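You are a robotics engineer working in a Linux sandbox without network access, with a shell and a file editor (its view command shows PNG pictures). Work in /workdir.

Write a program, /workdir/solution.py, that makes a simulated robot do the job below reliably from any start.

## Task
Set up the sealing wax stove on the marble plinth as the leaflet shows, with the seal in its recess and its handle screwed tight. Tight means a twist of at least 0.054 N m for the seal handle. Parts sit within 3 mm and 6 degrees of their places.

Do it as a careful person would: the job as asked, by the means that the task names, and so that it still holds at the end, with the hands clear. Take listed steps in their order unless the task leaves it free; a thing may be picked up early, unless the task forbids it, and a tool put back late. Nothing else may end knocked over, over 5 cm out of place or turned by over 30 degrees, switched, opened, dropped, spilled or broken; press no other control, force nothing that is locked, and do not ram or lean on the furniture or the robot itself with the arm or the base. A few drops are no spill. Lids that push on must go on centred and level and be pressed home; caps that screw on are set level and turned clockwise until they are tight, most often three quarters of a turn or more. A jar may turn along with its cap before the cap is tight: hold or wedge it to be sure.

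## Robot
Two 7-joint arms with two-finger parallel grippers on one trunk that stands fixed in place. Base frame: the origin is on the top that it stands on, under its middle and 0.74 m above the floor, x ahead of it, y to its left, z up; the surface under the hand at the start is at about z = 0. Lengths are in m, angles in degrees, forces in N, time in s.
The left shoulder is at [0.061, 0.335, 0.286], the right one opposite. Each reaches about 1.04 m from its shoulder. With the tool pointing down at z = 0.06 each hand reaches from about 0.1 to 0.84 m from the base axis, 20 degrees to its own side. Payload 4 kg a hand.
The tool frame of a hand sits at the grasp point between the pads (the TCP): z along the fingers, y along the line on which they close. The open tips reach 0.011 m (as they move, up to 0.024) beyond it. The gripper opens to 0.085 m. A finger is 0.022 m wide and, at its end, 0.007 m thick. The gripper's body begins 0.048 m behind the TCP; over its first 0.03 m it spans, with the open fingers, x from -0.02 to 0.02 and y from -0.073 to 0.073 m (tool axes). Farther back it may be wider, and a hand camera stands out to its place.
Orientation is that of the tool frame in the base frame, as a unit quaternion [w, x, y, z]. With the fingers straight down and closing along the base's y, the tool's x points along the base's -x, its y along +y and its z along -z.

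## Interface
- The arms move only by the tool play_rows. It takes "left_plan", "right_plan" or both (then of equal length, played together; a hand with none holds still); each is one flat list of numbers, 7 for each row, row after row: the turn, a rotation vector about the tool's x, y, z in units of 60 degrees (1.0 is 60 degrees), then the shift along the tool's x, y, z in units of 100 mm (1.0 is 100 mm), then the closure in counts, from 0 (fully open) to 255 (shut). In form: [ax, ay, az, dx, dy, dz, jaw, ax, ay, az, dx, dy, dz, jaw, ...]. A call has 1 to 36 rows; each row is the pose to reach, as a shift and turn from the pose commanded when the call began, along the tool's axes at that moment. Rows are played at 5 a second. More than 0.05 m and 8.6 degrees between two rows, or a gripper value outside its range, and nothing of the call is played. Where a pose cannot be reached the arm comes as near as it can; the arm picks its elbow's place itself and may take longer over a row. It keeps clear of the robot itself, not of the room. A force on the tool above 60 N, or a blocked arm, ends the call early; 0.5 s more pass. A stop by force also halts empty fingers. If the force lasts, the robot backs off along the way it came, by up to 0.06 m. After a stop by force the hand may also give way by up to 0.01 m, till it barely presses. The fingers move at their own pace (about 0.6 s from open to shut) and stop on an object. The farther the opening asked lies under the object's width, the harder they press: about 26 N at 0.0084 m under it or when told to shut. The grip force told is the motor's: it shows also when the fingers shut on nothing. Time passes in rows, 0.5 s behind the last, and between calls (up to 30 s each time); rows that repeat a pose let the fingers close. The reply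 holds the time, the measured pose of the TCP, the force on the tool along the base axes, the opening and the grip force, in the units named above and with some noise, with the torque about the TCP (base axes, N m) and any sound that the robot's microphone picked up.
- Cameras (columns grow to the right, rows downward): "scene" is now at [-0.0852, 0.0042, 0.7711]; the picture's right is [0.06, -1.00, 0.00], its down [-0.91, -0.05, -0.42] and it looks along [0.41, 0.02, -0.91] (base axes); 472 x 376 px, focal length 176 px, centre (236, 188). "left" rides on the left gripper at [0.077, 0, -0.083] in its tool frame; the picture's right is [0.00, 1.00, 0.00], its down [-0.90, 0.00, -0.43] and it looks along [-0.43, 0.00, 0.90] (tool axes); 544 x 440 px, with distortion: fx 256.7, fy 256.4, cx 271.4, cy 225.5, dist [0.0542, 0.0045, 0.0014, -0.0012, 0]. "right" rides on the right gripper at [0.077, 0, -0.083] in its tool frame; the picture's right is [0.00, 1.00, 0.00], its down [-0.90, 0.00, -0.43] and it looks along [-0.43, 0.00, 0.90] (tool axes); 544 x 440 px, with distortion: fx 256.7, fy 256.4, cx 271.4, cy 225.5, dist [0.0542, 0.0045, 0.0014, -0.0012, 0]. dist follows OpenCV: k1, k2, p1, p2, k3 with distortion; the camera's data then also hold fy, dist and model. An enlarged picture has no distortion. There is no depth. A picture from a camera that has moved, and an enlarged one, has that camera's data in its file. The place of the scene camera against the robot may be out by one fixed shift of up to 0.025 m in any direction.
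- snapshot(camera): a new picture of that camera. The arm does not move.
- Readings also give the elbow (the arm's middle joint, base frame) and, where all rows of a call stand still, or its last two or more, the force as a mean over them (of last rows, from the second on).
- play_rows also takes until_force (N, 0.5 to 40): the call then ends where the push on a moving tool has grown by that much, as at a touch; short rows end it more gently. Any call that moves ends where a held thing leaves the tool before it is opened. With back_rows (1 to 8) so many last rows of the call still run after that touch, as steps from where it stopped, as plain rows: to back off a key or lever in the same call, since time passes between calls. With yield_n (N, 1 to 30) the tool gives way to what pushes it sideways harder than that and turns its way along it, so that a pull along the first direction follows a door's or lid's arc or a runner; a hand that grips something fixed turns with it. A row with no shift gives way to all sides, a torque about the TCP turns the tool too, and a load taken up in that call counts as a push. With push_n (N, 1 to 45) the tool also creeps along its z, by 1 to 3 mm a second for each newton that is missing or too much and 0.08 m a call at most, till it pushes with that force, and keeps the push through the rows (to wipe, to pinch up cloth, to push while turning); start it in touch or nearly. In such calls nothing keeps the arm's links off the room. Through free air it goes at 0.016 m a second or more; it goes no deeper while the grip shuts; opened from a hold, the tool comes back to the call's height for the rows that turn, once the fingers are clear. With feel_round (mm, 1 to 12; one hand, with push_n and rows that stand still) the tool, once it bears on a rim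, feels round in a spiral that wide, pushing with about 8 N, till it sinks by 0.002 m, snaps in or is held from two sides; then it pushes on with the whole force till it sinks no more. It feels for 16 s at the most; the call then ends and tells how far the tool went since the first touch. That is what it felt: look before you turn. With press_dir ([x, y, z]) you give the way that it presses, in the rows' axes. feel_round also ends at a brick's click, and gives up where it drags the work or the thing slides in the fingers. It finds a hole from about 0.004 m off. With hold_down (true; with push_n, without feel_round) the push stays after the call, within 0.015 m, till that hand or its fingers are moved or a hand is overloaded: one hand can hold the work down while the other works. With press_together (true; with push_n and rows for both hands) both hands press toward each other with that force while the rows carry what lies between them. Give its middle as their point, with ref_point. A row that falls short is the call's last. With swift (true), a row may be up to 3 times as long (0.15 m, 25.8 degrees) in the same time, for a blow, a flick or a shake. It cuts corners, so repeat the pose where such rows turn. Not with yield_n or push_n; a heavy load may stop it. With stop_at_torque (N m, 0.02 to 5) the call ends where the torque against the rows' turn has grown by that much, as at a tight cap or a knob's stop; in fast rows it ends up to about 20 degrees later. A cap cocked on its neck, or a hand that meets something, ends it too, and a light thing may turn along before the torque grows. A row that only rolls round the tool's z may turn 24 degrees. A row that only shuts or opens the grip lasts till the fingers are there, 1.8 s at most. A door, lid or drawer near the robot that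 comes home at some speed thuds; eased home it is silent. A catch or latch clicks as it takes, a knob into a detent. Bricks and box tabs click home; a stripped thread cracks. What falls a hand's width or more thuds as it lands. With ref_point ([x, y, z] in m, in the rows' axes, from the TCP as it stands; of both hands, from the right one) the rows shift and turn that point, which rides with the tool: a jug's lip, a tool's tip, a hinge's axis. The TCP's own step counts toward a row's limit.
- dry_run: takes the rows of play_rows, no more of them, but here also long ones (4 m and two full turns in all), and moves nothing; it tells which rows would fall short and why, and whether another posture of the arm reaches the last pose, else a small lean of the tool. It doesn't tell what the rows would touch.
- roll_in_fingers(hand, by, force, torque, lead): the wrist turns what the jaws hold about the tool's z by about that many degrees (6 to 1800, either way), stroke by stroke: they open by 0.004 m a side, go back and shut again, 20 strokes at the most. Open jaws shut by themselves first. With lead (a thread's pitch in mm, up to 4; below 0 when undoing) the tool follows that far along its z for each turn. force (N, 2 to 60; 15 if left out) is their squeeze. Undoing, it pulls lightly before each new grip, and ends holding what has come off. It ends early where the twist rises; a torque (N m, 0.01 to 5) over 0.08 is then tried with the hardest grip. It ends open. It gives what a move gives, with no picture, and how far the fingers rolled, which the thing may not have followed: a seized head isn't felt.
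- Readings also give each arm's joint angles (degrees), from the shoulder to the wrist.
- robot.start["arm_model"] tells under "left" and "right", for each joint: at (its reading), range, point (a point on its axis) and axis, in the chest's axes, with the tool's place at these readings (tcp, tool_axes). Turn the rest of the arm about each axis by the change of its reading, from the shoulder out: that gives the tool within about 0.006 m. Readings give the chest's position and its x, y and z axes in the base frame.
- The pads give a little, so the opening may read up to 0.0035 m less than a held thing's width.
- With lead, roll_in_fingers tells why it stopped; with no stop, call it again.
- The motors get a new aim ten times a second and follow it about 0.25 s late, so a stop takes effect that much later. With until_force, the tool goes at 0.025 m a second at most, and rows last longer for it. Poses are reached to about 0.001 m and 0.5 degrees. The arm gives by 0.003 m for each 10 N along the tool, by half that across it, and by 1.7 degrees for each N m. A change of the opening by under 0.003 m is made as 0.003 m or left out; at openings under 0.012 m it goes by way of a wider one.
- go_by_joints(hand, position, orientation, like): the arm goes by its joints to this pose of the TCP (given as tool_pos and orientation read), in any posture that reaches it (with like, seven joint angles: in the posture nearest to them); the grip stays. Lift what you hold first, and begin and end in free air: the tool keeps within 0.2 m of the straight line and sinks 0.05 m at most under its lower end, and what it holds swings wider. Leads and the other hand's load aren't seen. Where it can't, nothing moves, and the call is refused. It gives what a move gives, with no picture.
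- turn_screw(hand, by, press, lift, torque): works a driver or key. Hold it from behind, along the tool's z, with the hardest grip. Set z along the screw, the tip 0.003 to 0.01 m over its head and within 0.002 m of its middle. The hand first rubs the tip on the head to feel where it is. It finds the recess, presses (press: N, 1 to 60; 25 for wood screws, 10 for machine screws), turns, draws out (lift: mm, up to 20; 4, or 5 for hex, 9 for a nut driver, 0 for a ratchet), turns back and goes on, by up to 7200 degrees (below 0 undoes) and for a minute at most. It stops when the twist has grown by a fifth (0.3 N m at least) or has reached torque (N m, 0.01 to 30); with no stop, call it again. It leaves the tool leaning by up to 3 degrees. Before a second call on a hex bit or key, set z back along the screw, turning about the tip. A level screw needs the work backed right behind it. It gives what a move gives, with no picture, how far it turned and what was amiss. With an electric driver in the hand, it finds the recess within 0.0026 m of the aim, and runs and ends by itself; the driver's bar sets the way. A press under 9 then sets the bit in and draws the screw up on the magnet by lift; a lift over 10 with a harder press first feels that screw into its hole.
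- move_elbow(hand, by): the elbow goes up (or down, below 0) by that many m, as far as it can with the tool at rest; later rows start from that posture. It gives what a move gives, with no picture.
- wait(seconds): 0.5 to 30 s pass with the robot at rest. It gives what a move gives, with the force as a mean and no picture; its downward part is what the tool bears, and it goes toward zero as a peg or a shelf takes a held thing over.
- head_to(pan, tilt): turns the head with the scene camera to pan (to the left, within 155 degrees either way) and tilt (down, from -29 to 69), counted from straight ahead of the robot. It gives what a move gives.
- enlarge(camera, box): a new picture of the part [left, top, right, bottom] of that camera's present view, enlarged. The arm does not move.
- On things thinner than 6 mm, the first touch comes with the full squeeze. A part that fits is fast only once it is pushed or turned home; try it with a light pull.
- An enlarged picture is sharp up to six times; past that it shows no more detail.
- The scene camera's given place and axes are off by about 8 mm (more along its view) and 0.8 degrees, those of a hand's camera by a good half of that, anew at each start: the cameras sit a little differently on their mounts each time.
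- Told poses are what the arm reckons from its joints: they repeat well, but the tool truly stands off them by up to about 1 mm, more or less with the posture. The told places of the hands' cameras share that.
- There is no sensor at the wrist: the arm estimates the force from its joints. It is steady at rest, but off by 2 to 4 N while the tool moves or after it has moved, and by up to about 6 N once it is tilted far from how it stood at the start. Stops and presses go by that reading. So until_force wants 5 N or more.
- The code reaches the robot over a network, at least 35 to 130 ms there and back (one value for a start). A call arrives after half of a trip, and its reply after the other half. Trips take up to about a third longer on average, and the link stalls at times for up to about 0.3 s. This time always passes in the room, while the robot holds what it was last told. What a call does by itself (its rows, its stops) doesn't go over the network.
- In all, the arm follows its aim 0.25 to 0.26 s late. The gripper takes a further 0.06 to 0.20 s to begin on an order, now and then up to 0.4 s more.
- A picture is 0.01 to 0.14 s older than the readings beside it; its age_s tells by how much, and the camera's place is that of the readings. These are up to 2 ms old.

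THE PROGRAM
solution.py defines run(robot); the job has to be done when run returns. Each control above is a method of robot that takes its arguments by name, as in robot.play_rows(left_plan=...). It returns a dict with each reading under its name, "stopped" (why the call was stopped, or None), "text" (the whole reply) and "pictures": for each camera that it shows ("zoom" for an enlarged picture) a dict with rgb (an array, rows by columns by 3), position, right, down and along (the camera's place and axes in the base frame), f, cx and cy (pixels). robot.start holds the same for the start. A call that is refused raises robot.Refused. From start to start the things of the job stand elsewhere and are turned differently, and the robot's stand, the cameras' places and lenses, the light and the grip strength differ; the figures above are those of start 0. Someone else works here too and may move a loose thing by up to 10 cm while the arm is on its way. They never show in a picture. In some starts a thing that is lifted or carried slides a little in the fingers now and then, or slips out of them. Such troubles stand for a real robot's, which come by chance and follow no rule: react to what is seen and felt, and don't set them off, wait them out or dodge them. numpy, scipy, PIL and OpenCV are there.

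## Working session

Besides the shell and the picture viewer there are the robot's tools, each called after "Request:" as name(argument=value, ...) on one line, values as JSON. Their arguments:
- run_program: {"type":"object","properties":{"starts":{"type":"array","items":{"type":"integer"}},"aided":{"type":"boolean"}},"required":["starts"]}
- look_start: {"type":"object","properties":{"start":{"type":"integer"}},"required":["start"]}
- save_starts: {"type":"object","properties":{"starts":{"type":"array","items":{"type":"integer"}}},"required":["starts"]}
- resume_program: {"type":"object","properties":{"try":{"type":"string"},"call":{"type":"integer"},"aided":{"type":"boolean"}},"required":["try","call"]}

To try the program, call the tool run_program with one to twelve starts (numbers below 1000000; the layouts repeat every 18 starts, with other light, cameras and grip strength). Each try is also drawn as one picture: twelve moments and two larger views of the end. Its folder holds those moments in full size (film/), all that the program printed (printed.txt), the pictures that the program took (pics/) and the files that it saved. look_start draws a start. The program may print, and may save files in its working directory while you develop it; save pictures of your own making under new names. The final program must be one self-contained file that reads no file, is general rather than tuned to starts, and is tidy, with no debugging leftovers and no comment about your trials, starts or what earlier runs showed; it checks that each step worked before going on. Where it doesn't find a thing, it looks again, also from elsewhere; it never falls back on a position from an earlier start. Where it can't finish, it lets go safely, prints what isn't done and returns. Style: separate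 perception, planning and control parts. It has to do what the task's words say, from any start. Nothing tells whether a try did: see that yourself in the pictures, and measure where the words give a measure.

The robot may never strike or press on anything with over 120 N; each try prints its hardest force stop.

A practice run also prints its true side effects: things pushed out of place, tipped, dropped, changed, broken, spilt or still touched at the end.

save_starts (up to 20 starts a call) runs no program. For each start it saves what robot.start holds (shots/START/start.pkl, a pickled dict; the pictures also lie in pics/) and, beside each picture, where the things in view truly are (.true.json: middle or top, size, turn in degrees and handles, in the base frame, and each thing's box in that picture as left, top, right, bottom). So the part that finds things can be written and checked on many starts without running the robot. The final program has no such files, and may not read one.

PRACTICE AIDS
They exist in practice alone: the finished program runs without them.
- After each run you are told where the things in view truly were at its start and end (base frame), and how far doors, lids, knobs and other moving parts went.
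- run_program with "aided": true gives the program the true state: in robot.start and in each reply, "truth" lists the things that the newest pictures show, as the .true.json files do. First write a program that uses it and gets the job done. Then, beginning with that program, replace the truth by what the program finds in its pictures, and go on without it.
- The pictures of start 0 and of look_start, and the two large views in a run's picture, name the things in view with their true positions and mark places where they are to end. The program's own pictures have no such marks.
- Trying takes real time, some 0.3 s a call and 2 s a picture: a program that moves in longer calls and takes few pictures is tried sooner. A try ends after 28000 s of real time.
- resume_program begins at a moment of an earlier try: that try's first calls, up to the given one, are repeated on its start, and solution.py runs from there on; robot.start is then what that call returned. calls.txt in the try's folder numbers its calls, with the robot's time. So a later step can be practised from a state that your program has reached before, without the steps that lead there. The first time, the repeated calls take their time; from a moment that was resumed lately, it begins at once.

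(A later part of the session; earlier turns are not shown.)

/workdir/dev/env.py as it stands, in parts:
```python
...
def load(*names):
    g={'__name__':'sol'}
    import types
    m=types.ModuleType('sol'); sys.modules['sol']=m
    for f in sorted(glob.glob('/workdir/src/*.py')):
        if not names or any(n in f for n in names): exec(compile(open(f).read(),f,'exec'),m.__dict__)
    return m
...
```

View /workdir/dev/v.png

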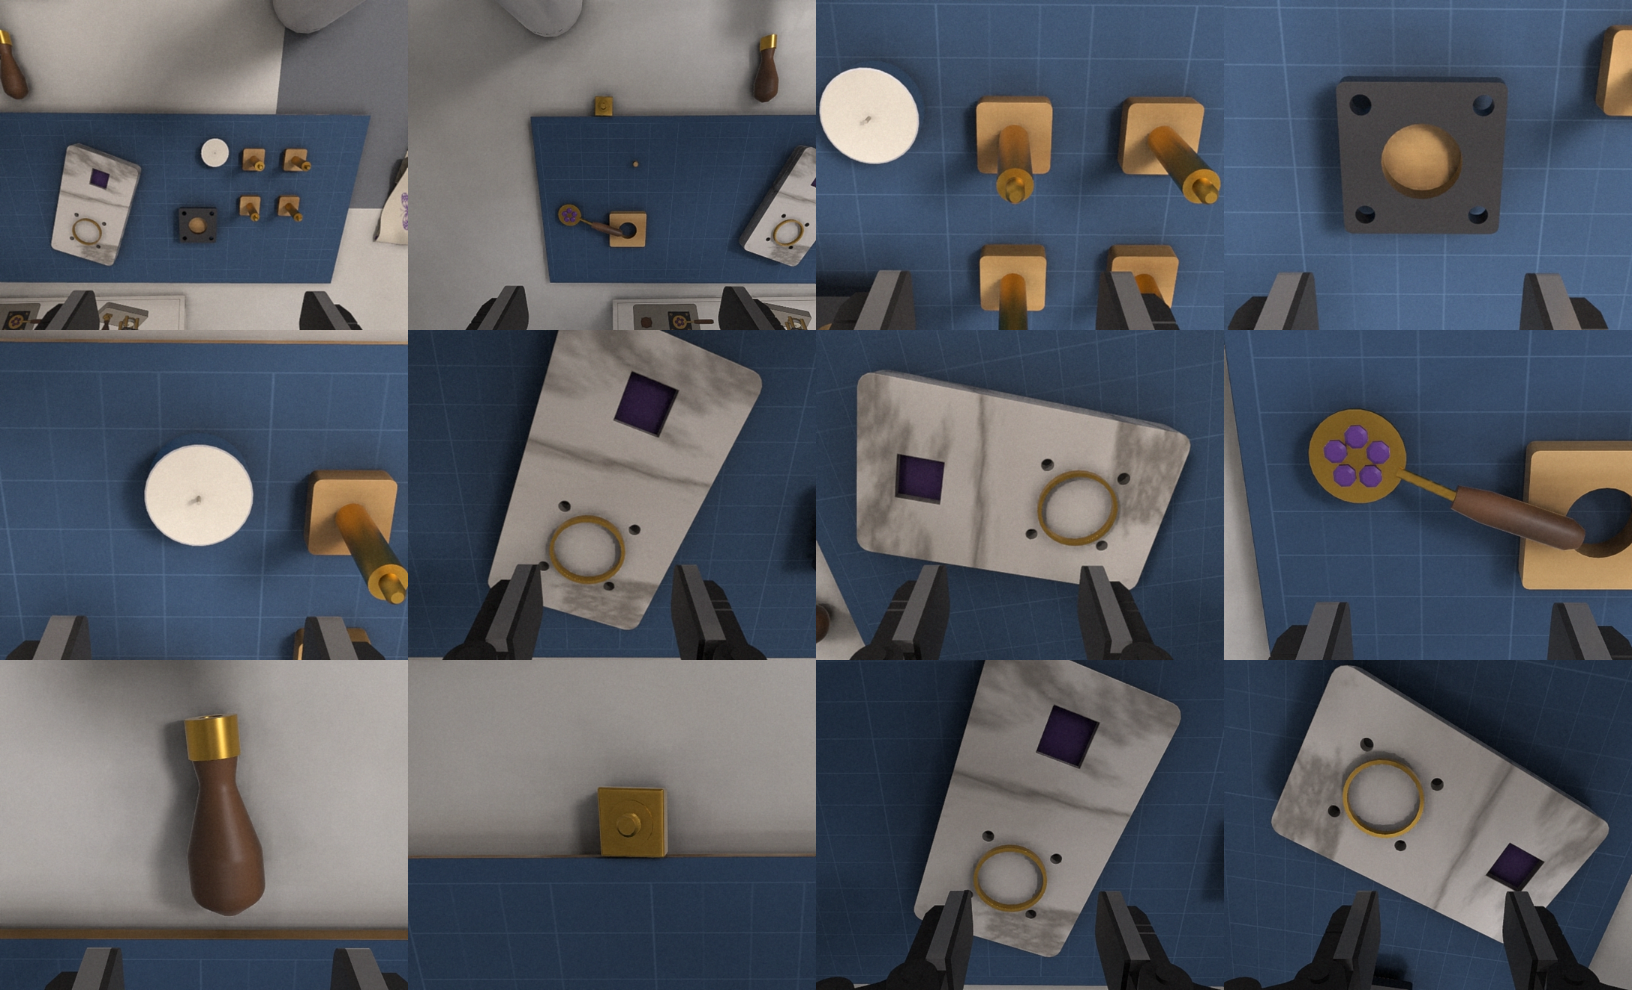

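```bash
cd /workdir && python - <<'E'
import cv2,numpy as np,glob
fs=sorted(glob.glob('runs/002_start0/pics/*zoom.png'))[1:]
ims=[cv2.resize(cv2.imread(f),(544,442)) for f in fs]
while len(ims)<6: ims.append(ims[0]*0)
cv2.imwrite('dev/v.png',np.vstack([np.hstack(ims[i:i+3]) for i in (0,3)]))
E
python - <<'E'
import pickle
s=pickle.load(open('/workdir/shots/0/start.pkl','rb'))
print([k for k in s]); print(s['text'][:1500]); print({k:(v if k!='rgb' else v.shape) for k,v in s['pictures']['left'].items()})
print(s['arm_model']['left'])
E
```

```text
['stopped', 'text', 'time_s', 'left_tool_pos', 'left_orientation', 'left_ft_force', 'left_torque', 'left_finger_gap', 'left_grip_force', 'left_joint angles', 'left_elbow', 'right_tool_pos', 'right_orientation', 'right_ft_force', 'right_torque', 'right_finger_gap', 'right_grip_force', 'right_joint angles', 'right_elbow', 'chest position', 'chest axes', 'head pan, tilt', 'pictures', 'arm_model']
time_s: 0.0
left_tool_pos: [0.527, 0.4814, 0.2621]
left_orientation: [-0.001, 0.0, 1.0, 0.0]
left_ft_force: [0.0, 0.0, 0.0]
left_torque: [0.0, 0.0, 0.0]
left_finger_gap: 0.0851
left_grip_force: 0.2
left_joint angles: [9.5, 31.2, 46.1, 80.9, -22.5, 77.4, -142.6]
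left_elbow: [0.2799, 0.3011, 0.6431]
right_tool_pos: [0.373, -0.0468, 0.3286]
right_orientation: [0.0, 0.0, 1.0, 0.0]
right_ft_force: [0.0, 0.0, 0.0]
right_torque: [0.0, 0.0, 0.0]
right_finger_gap: 0.0851
right_grip_force: 0.0
right_joint angles: [34.3, 16.0, -10.4, 84.0, 2.9, 80.3, 135.2]
right_elbow: [0.1581, -0.27, 0.6909]
chest position: [0.0001, -0.0002, 0.2857]
chest axes: [[1.0, 0.0, 0.0], [0.0, 1.0, 0.0], [0.0, 0.0, 1.0]]
head pan, tilt: [3.2, 65.5]
{'position': array([0.4522, 0.4816, 0.3435]), 'right': array([ 2.6e-03,  1.0e+00, -3.0e-04]), 'down': array([ 0.9034, -0.0022,  0.4288]), 'along': array([ 0.4288, -0.0014, -0.9034]), 'f': 256.7, 'cx': 271.4, 'cy': 225.5, 'fy': 256.4, 'dist': array([ 0.0542,  0.0045,  0.0014, -0.0012,  0.    ]), 'model': 'radial', 'age_s': 0.049, 'rgb': (440, 544, 3)}
{'at': [9.46, 31.23, 46.05, 80.89, -22.45, 77.36, -142.65], 'range': [[-175.0, 175.0], [-126.0, 126.0], [-175.0, 175.0], [2.0, 145.0], [-175.0, 175.0], [-117.0, 117.0], [-175.0, 175.0]], 'point': [[0.06, 0.33, -0.1283], [0.0609, 0.3353, 0.0], [0.1695, 0.3237, 0.1799], [0.2803, 0.3007, 0.3574], [0.4451, 0.419, 0.3092], [0.5274, 0.4815, 0.2859], [0.5273, 0.4814, 0.1185]], 'axis': [[0.0, 0.0, -1.0], [0.1643, 0.9864, 0.0], [0.5115, -0.0852, 0.8551], [-0.4932, 0.7857, 0.3733], [0.7758, 0.5914, -0.2199], [-0.6061, 0.7954, 0.0008], [-0.0014, 0.0, -1.0]], 'slides': [False, False, False, False, False, False, False], 'tcp': [0.5271, 0.4814, -0.0236], 'tool_axes': [[-1.0, 0.0008, 0.0014], [0.0008, 1.0, 0.0], [-0.0014, 0.0, -1.0]]}
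```

View /workdir/dev/v.png

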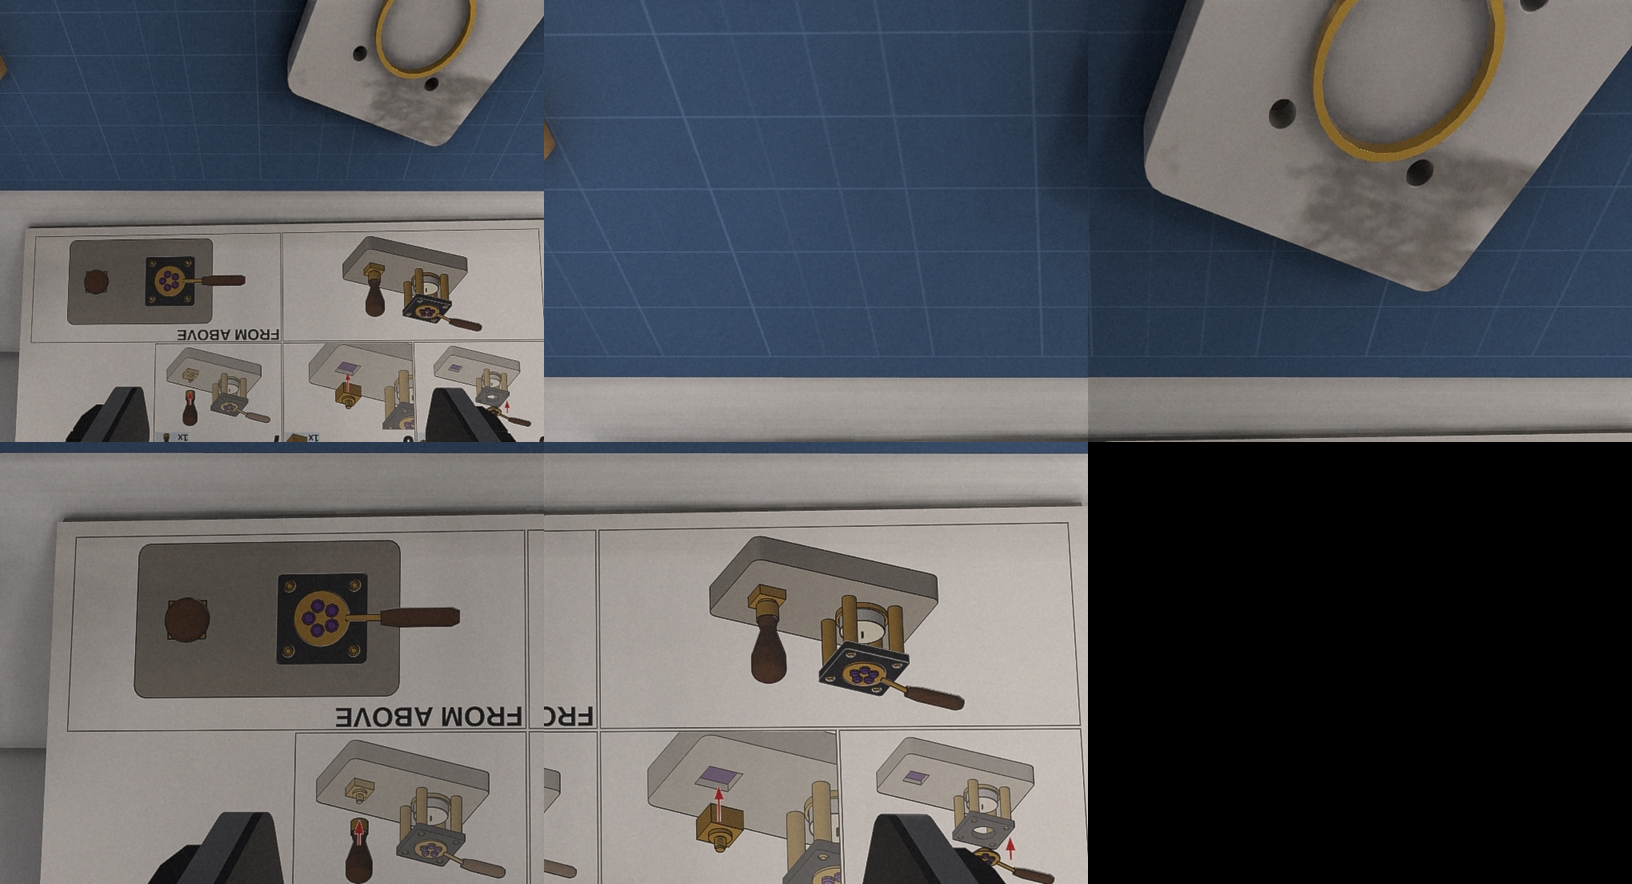

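```bash
cd /workdir && cat runs/012_start0/printed.txt | cut -c1-400; cat runs/012_start5/printed.txt | cut -c1-200 | head -12; python - <<'E'
import json,glob,numpy as np
for s in range(18):
    T={}
    for f in glob.glob(f'shots/{s}/pics/*.true.json'):
        for t in json.load(open(f))['things']: T[t['name']]=t
    b=np.array(T['blue project board']['centre']); l=T.get('wax stove leaflet'); sp=T.get('melting spoon')
    print(s,b[:2],'leaflet',l and (np.round(np.array(l['centre'])-b,3)[:2],l['yaw']),'spoon',sp and (np.round(np.array(sp['centre'])-b,3)[:2],sp['yaw']),[ (n,t['centre'],t.get('size')) for n,t in T.items() if n not in('marble plinth','tea light','brass pillar','stove plate','melting spoon','square seal head','seal handle','blue project board','wax stove leaflet')])
E
```

```text
settle [ 0.e+00 -1.e-04  0.e+00]
outside far square seal head left
outside far melting spoon left
outside far tea light right
outside far pillar 26 28 right
pillar 26 28 settle [ 0.0001 -0.0002  0.0001] [-0.0005  0.0007  0.    ] None
stove plate settle [0.     0.0002 0.0002] [-0.0004 -0.0003 -0.0007] None
tea light settle [0.0003 0.     0.    ] [-0.0002  0.0002 -0.0005] None
marble plinth settle [0.     0.0002 0.0003] [-0.0005  0.     -0.0005] None
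marble plinth settle [-0.0001  0.0001 -0.0002] [ 0.     -0.0002  0.    ] None
melting spoon settle [0.0002 0.0001 0.0002] [-0.0002  0.      0.0001] None
seal handle settle [ 0.0004  0.     -0.0002] [-0.0004 -0.      0.0003] None
square seal head settle [0.     0.0005 0.    ] [-0.0005 -0.0008  0.0001] None
marble plinth settle [ 0.0002 -0.0004  0.0004] [-0.0001  0.0007 -0.0004] None
marble plinth settle [ 0.0002  0.0001 -0.0002] [-0.0001 -0.0003  0.0003] None
right hand would fall short: row 1 (row 1: joint 4 at its end (1 is at the shoulder); short by 0.162 m and 38.0 degrees; no clear posture reaches the last pose from here)
right hand would fall short: row 1 (row 1: joint 6, 7 at its end (1 is at the shoulder); short by 0.195 m and 73.0 degrees; another posture of the arm reaches the last pose)
settle [1.e-04 2.e-04 1.e-04]
outside far square seal head left
outside far seal handle left
outside far melting spoon left
outside far pillar 26 18 right
pillar 26 18 settle [0.0001 0.0001 0.0001] [ 0.0002 -0.0002  0.0002] None
stove plate settle [-0.0002  0.0004  0.0003] [ 0.0003 -0.0007 -0.0002] None
tea light settle [0.0002 0.0003 0.0003] [-0.0002 -0.0007  0.0001] None
marble plinth settle [0.0003 0.0004 0.0005] [-0.0001 -0.0004 -0.0003] None
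marble plinth settle [-0.0001  0.      0.0004] [ 0.0003 -0.0005 -0.0006] None
melting spoon settle [ 0.     -0.0001  0.0001] [-0.0001 -0.0001 -0.0005] None
seal handle settle [ 0.0002  0.0001 -0.0001] [-0.0006 -0.0004  0.0004] None
0 [0.34  0.035] leaflet (array([ 0.272, -0.073]), -89.0) spoon (array([ 0.016, -0.32 ]), -109.0) [('towel', [0.315, 0.658, 0.008], None)]
1 [ 0.34  -0.065] leaflet (array([ 0.265, -0.032]), -90.0) spoon (array([ 0.054, -0.26 ]), -31.0) []
2 [ 0.29  -0.065] leaflet (array([ 0.271, -0.077]), -89.0) spoon (array([ 0.053, -0.215]), -34.0) []
3 [ 0.34  -0.065] leaflet (array([0.273, 0.023]), -90.0) spoon (array([-0.038, -0.247]), 102.0) []
4 [ 0.34  -0.065] leaflet (array([ 0.264, -0.083]), -92.0) spoon (array([-0.045, -0.325]), -90.0) [('towel', [0.315, 0.558, 0.008], None)]
5 [ 0.34  -0.065] leaflet (array([0.26 , 0.019]), -88.0) spoon (array([ 0.077, -0.258]), -43.0) [('towel', [0.315, 0.558, 0.008], None)]
6 [ 0.34  -0.065] leaflet (array([0.269, 0.013]), -91.0) spoon (array([-0.021, -0.32 ]), 99.0) [('towel', [0.315, 0.558, 0.008], None)]
7 [ 0.339 -0.072] leaflet (array([ 0.265, -0.021]), -92.0) spoon (array([ 0.06, -0.27]), -94.0) []
8 [ 0.34  -0.065] leaflet (array([0.255, 0.   ]), -90.0) spoon (array([-0.024, -0.289]), -63.0) [('towel', [0.315, 0.558, 0.008], None)]
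9 [ 0.29  -0.065] leaflet (array([ 0.26 , -0.006]), -91.0) spoon (array([ 0.049, -0.28 ]), -5.0) []
10 [ 0.332 -0.118] leaflet (array([ 0.282, -0.032]), -90.0) spoon (array([ 0.061, -0.273]), -72.0) []
11 [0.34  0.035] leaflet (array([0.257, 0.038]), -89.0) spoon (array([ 0.108, -0.295]), 75.0) [('towel', [0.315, 0.658, 0.008], None)]
12 [ 0.34  -0.065] leaflet (array([0.255, 0.   ]), -90.0) spoon (array([-0.057, -0.332]), 41.0) [('towel', [0.315, 0.558, 0.008], None)]
13 [ 0.34  -0.015] leaflet (array([0.269, 0.064]), -92.0) spoon (array([ 0.058, -0.31 ]), -76.0) [('towel', [0.315, 0.608, 0.008], None)]
14 [0.34  0.035] leaflet (array([0.255, 0.012]), -91.0) spoon (array([ 0.143, -0.254]), 167.0) [('towel', [0.315, 0.658, 0.008], None)]
15 [ 0.34  -0.065] leaflet (array([0.265, 0.005]), -92.0) spoon (array([ 0.13 , -0.306]), 149.0) []
16 [ 0.341 -0.183] leaflet (array([0.263, 0.007]), -89.0) spoon (array([-0.043, -0.291]), -42.0) []
17 [ 0.29  -0.115] leaflet (array([ 0.266, -0.095]), -88.0) spoon (array([ 0.06 , -0.358]), 119.0) []
```

```bash
cd /workdir && cut -c1-420 runs/010_start22/printed.txt | head -60; echo; cut -c1-420 runs/011_start58/printed.txt | head -40
```

```text
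variant A
head 6.0 [0.2655, -0.1881, 0.0431] F [-0.3, 0.6, 0.2] T [0.0, 0.09, 0.06] gap 0.0239 29.7  []
down 10.7 [0.2998, -0.1167, 0.0663] F [-0.9, -0.5, -0.9] T [0.09, -0.01, 0.02] gap 0.0239 29.9 stopped in row 4 (right hand): the force on the tool changed by as much as was asked; the  []
feel 18.2 [0.299, -0.1189, 0.0609] F [0.0, 0.6, 2.8] T [-0.09, 0.23, 0.09] gap 0.0239 29.2 stopped in row 3 (right hand): it sank and bears again, or is held from two sides; the com [('the right tool went since the first touch', [-0.0008, -0.0019, 0.0001])]
    [{'name': 'square seal head', 'centre': [0.3, -0.118, 0.043], 'size': [0.024, 0.024, 0.027], 'yaw': 90.0, 'tilt': 0, 'foot_top_z': [0.029, 0.056]}]
    [([0.226, -0.357, 0.024], -13.0, 84, [0.001, 0.047])]
dir -88.45328523835293
goto [ -92.  -36. -129.  136.    1.   42.   54.] [-90.9, -36.8, -126.7, 135.9, -1.1, 42.0, 56.3] [ 0.0001 -0.0001 -0.0004] None 7.6
handle 34.8 [0.2252, -0.3258, 0.0393] F [1.0, 0.2, 1.5] T [0.22, 0.24, -0.09] gap 0.0289 29.8  []
no ik [ 0.34888884 -0.19641503  0.220653  ]
no ik [ 0.35175299 -0.1998284   0.220653  ]
no ik [ 0.34736485 -0.19222792  0.220653  ]
goto [-61.  17. -45. 139. -59.  45. 137.] [-60.2, 16.4, -44.2, 138.8, -59.8, 44.9, 137.2] [ 0.0002  0.0004 -0.0007] None 5.3
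down 46.1 [0.3553, -0.202, 0.0825] F [0.1, 0.3, 0.2] T [-0.05, 0.1, 0.12] gap 0.0289 30.0 stopped in row 5 (right hand): the force on the tool changed by as much as was asked; the  []
foot [ 0.35968814 -0.18994368  0.011847  ]
    [([0.359, -0.191, 0.049], -88.0, 1, [0.011, 0.086])]
    [([0.359, -0.192, 0.049], -88.0, 0, [0.011, 0.086])]
goto [ -3.  17. -34. 118.  13.  48. 122.] [-3.6, 17.3, -35.1, 118.4, 13.4, 48.3, 120.7] [-0.0002  0.0004  0.0002] None 5.1
grip 62.0 [0.3594, -0.1921, 0.0852] F [0.0, -0.1, 1.0] T [-0.11, 0.02, 0.11] gap 0.0289 29.3  []
    [{'name': 'seal handle', 'centre': [0.359, -0.192, 0.049], 'size': [0.029, 0.029, 0.075], 'yaw': -88.0, 'tilt': 0, 'foot_top_z': [0.011, 0.086]}]
    [{'name': 'seal handle', 'centre': [0.3, -0.116, 0.098], 'size': [0.029, 0.029, 0.075], 'yaw': -88.0, 'tilt': 0, 'foot_top_z': [0.061, 0.136]}]
down 71.3 [0.3003, -0.1167, 0.1301] F [-0.7, 0.8, 1.9] T [-0.15, 0.15, -0.07] gap 0.0289 29.7 stopped in row 4 (right hand): the force on the tool changed by as much as was asked; the  []
foot z 0.05609999999999998
    [{'name': 'seal handle', 'centre': [0.3, -0.116, 0.093], 'size': [0.029, 0.029, 0.075], 'yaw': -88.0, 'tilt': 0, 'foot_top_z': [0.056, 0.131]}]
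roll 94.4 [0.2983, -0.1164, 0.1292] F [0.0, -0.1, 0.4] T [-0.1, 0.21, -0.02] gap 0.0428 0.0  [('fingers rolled', 360.0), ('strokes', 3)]
, tilt: [-6.0, 65.2]
fingers rolled: 360.0
strokes: 3
    [{'name': 'seal handle', 'centre': [0.3, -0.118, 0.09], 'size': [0.029, 0.029, 0.075], 'yaw': -87.0, 'tilt': 0, 'foot_top_z': [0.052, 0.127]}]
    [{'name': 'marble plinth', 'centre': [0.3, -0.066, 0.026], 'size': [0.17, 0.1, 0.029], 'yaw': -90.0, 'tilt': 0, 'foot_top_z': [0.011, 0.04]}]
roll 120.6 [0.2986, -0.1188, 0.1286] F [0.8, 0.4, -0.4] T [-0.06, 0.1, 0.03] gap 0.0416 0.0  [('fingers rolled', 360.0), ('strokes', 3)]
, tilt: [-6.0, 65.2]
fingers rolled: 360.0
strokes: 3
    [{'name': 'seal handle', 'centre': [0.3, -0.117, 0.088], 'size': [0.029, 0.029, 0.075], 'yaw': -87.0, 'tilt': 0, 'foot_top_z': [0.051, 0.126]}]
    [{'name': 'marble plinth', 'centre': [0.3, -0.066, 0.026], 'size': [0.17, 0.1, 0.029], 'yaw': -90.0, 'tilt': 0, 'foot_top_z': [0.011, 0.04]}]
roll 154.5 [0.2979, -0.1175, 0.1275] F [-0.5, 0.0, 0.9] T [0.12, -0.02, 0.11] gap 0.0416 0.0  [('fingers rolled', 360.0), ('strokes', 3)]
, tilt: [-6.0, 65.2]
fingers rolled: 360.0
strokes: 3
    [{'name': 'seal handle', 'centre': [0.3, -0.118, 0.087], 'size': [0.029, 0.029, 0.075], 'yaw': -87.0, 'tilt': 0, 'foot_top_z': [0.05, 0.125]}]
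    [{'name': 'marble plinth', 'centre': [0.3, -0.066, 0.026], 'size': [0.17, 0.1, 0.029], 'yaw': -90.0, 'tilt': 0, 'foot_top_z': [0.011, 0.04]}]
roll 188.6 [0.2997, -0.1184, 0.1267] F [0.3, -0.2, -0.2] T [0.0, 0.2, -0.01] gap 0.0416 0.2  [('fingers rolled', 360.0), ('strokes', 3)]
, tilt: [-6.0, 65.2]
fingers rolled: 360.0
strokes: 3
    [{'name': 'seal handle', 'centre': [0.299, -0.117, 0.086], 'size': [0.029, 0.029, 0.075], 'yaw': -87.0, 'tilt': 0, 'foot_top_z': [0.048, 0.123]}]
    [{'name': 'marble plinth', 'centre': [0.3, -0.066, 0.026], 'size': [0.17, 0.1, 0.029], 'yaw': -90.0, 'tilt': 0, 'foot_top_z': [0.011, 0.04]}]
    [{'name': 'seal handle', 'centre': [0.299, -0.117, 0.086], 'size': [0.029, 0.029, 0.075], 'yaw': -87.0, 'tilt': 0, 'foot_top_z': [0.048, 0.123]}]
goto [ 114.   -3.   39.  135. -144.  -47. -100.] [112.5, -3.4, 37.6, 134.7, -143.5, -47.0, -100.0] [-0.0001  0.0003 -0.0002] None 8.5

begin 219.1 Tz [-0.08, -0.08, -0.09] toolyaw -21.6 [(-85.0, 0.047), (88.0, 0.029), (-90.0, 0.011)] None []
time_s: 246.5
left_tool_pos: [0.3498, 0.3494, 0.3006]
left_orientation: [0.0, 0.0, 1.0, 0.0]
left_ft_force: [0.3, 0.4, -0.5]
left_mean force: [0.08, 0.36, -0.47]
left_torque: [0.03, -0.08, -0.24]
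left_finger_gap: 0.0851
left_grip_force: 0.0
left_joint angles: [-86.2, 7.9, -88.7, 107.5, 8.3, 72.6, 175.0]
left_elbow: [0.0521, 0.382, 0.703]
right_tool_pos: [0.2999, -0.1178, 0.1169]
right_orientation: [0.007, 0.999, 0.054, -0.001]
right_ft_force: [1.1, 0.2, -1.8]
right_mean force: [1.09, 0.28, -1.76]
right_torque: [0.0, 0.12, -0.1]
right_finger_gap: 0.0416
right_grip_force: 0.1
right_joint angles: [59.1, 20.0, 21.9, 125.6, -11.3, 36.8, -23.0]
right_elbow: [0.1398, -0.2081, 0.6799]
chest position: [-0.0001, 0.0001, 0.2858]
chest axes: [[1.0, 0.0, 0.0], [0.0, 1.0, 0.0], [0.0, 0.0, 1.0]]
head pan, tilt: [-9.5, 61.1]
fingers rolled: 32.0
strokes: 4
stopped: it turns too hard, or the strokes slip, at about 0.40 N m
rolled 249.9 Tz [-0.09, -0.1, -0.1] toolyaw 6.2 [(-84.0, 0.047), (92.0, 0.029), (-90.0, 0.011)] it turns too hard, or the strokes slip, at about 0.40 N m []
back 254.3 Tz [0.08, 0.09, 0.08] toolyaw 26.2 [(-84.0, 0.047), (92.0, 0.029), (-90.0, 0.011)] None []
free fwd 258.7 Tz [0.03, 0.03, 0.03] toolyaw 16.3 [(-84.0, 0.047), (92.0, 0.029), (-90.0, 0.011)] None []
free fwd 263.1 Tz [0.03, 0.04, 0.04] toolyaw 14.5 [(-84.0, 0.047), (92.0, 0.029), (-90.0, 0.011)] None []
shut 267.9 Tz [0.04, 0.03, 0.03] toolyaw 14.5 [(-84.0, 0.047), (92.0, 0.029), (-90.0, 0.011)] None []
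fwd 272.2 Tz [0.06, 0.06, 0.05] toolyaw 13.0 [(-86.0, 0.047), (90.0, 0.029), (-90.0, 0.011)] None []
fwd 276.6 Tz [-0.08, -0.07, -0.07] toolyaw 11.5 [(-87.0, 0.047), (89.0, 0.029), (-90.0, 0.011)] None []
fwd 281.0 Tz [0.17, 0.18, 0.16] toolyaw 10.4 [(-88.0, 0.047), (88.0, 0.029), (-90.0, 0.011)] None []
fwd 285.4 Tz [0.26, 0.24, 0.23] toolyaw 8.9 [(-89.0, 0.047), (88.0, 0.029), (-90.0, 0.011)] None []
fwd 289.8 Tz [0.22, 0.2, 0.21] toolyaw 7.5 [(-89.0, 0.047), (88.0, 0.029), (-90.0, 0.011)] None []
fwd 294.3 Tz [0.19, 0.18, 0.17] toolyaw 5.8 [(-89.0, 0.047), (88.0, 0.029), (-90.0, 0.011)] None []
fwd 298.7 Tz [0.24, 0.23, 0.23] toolyaw 4.4 [(-89.0, 0.047), (88.0, 0.029), (-90.0, 0.011)] None []
fwd 303.1 Tz [0.26, 0.24, 0.23] toolyaw 3.0 [(-89.0, 0.047), (87.0, 0.029), (-90.0, 0.011)] None []
undo 307.5 Tz [-0.07, -0.07, -0.07] toolyaw 4.4 [(-87.0, 0.047), (89.0, 0.029), (-90.0, 0.011)] None []
```

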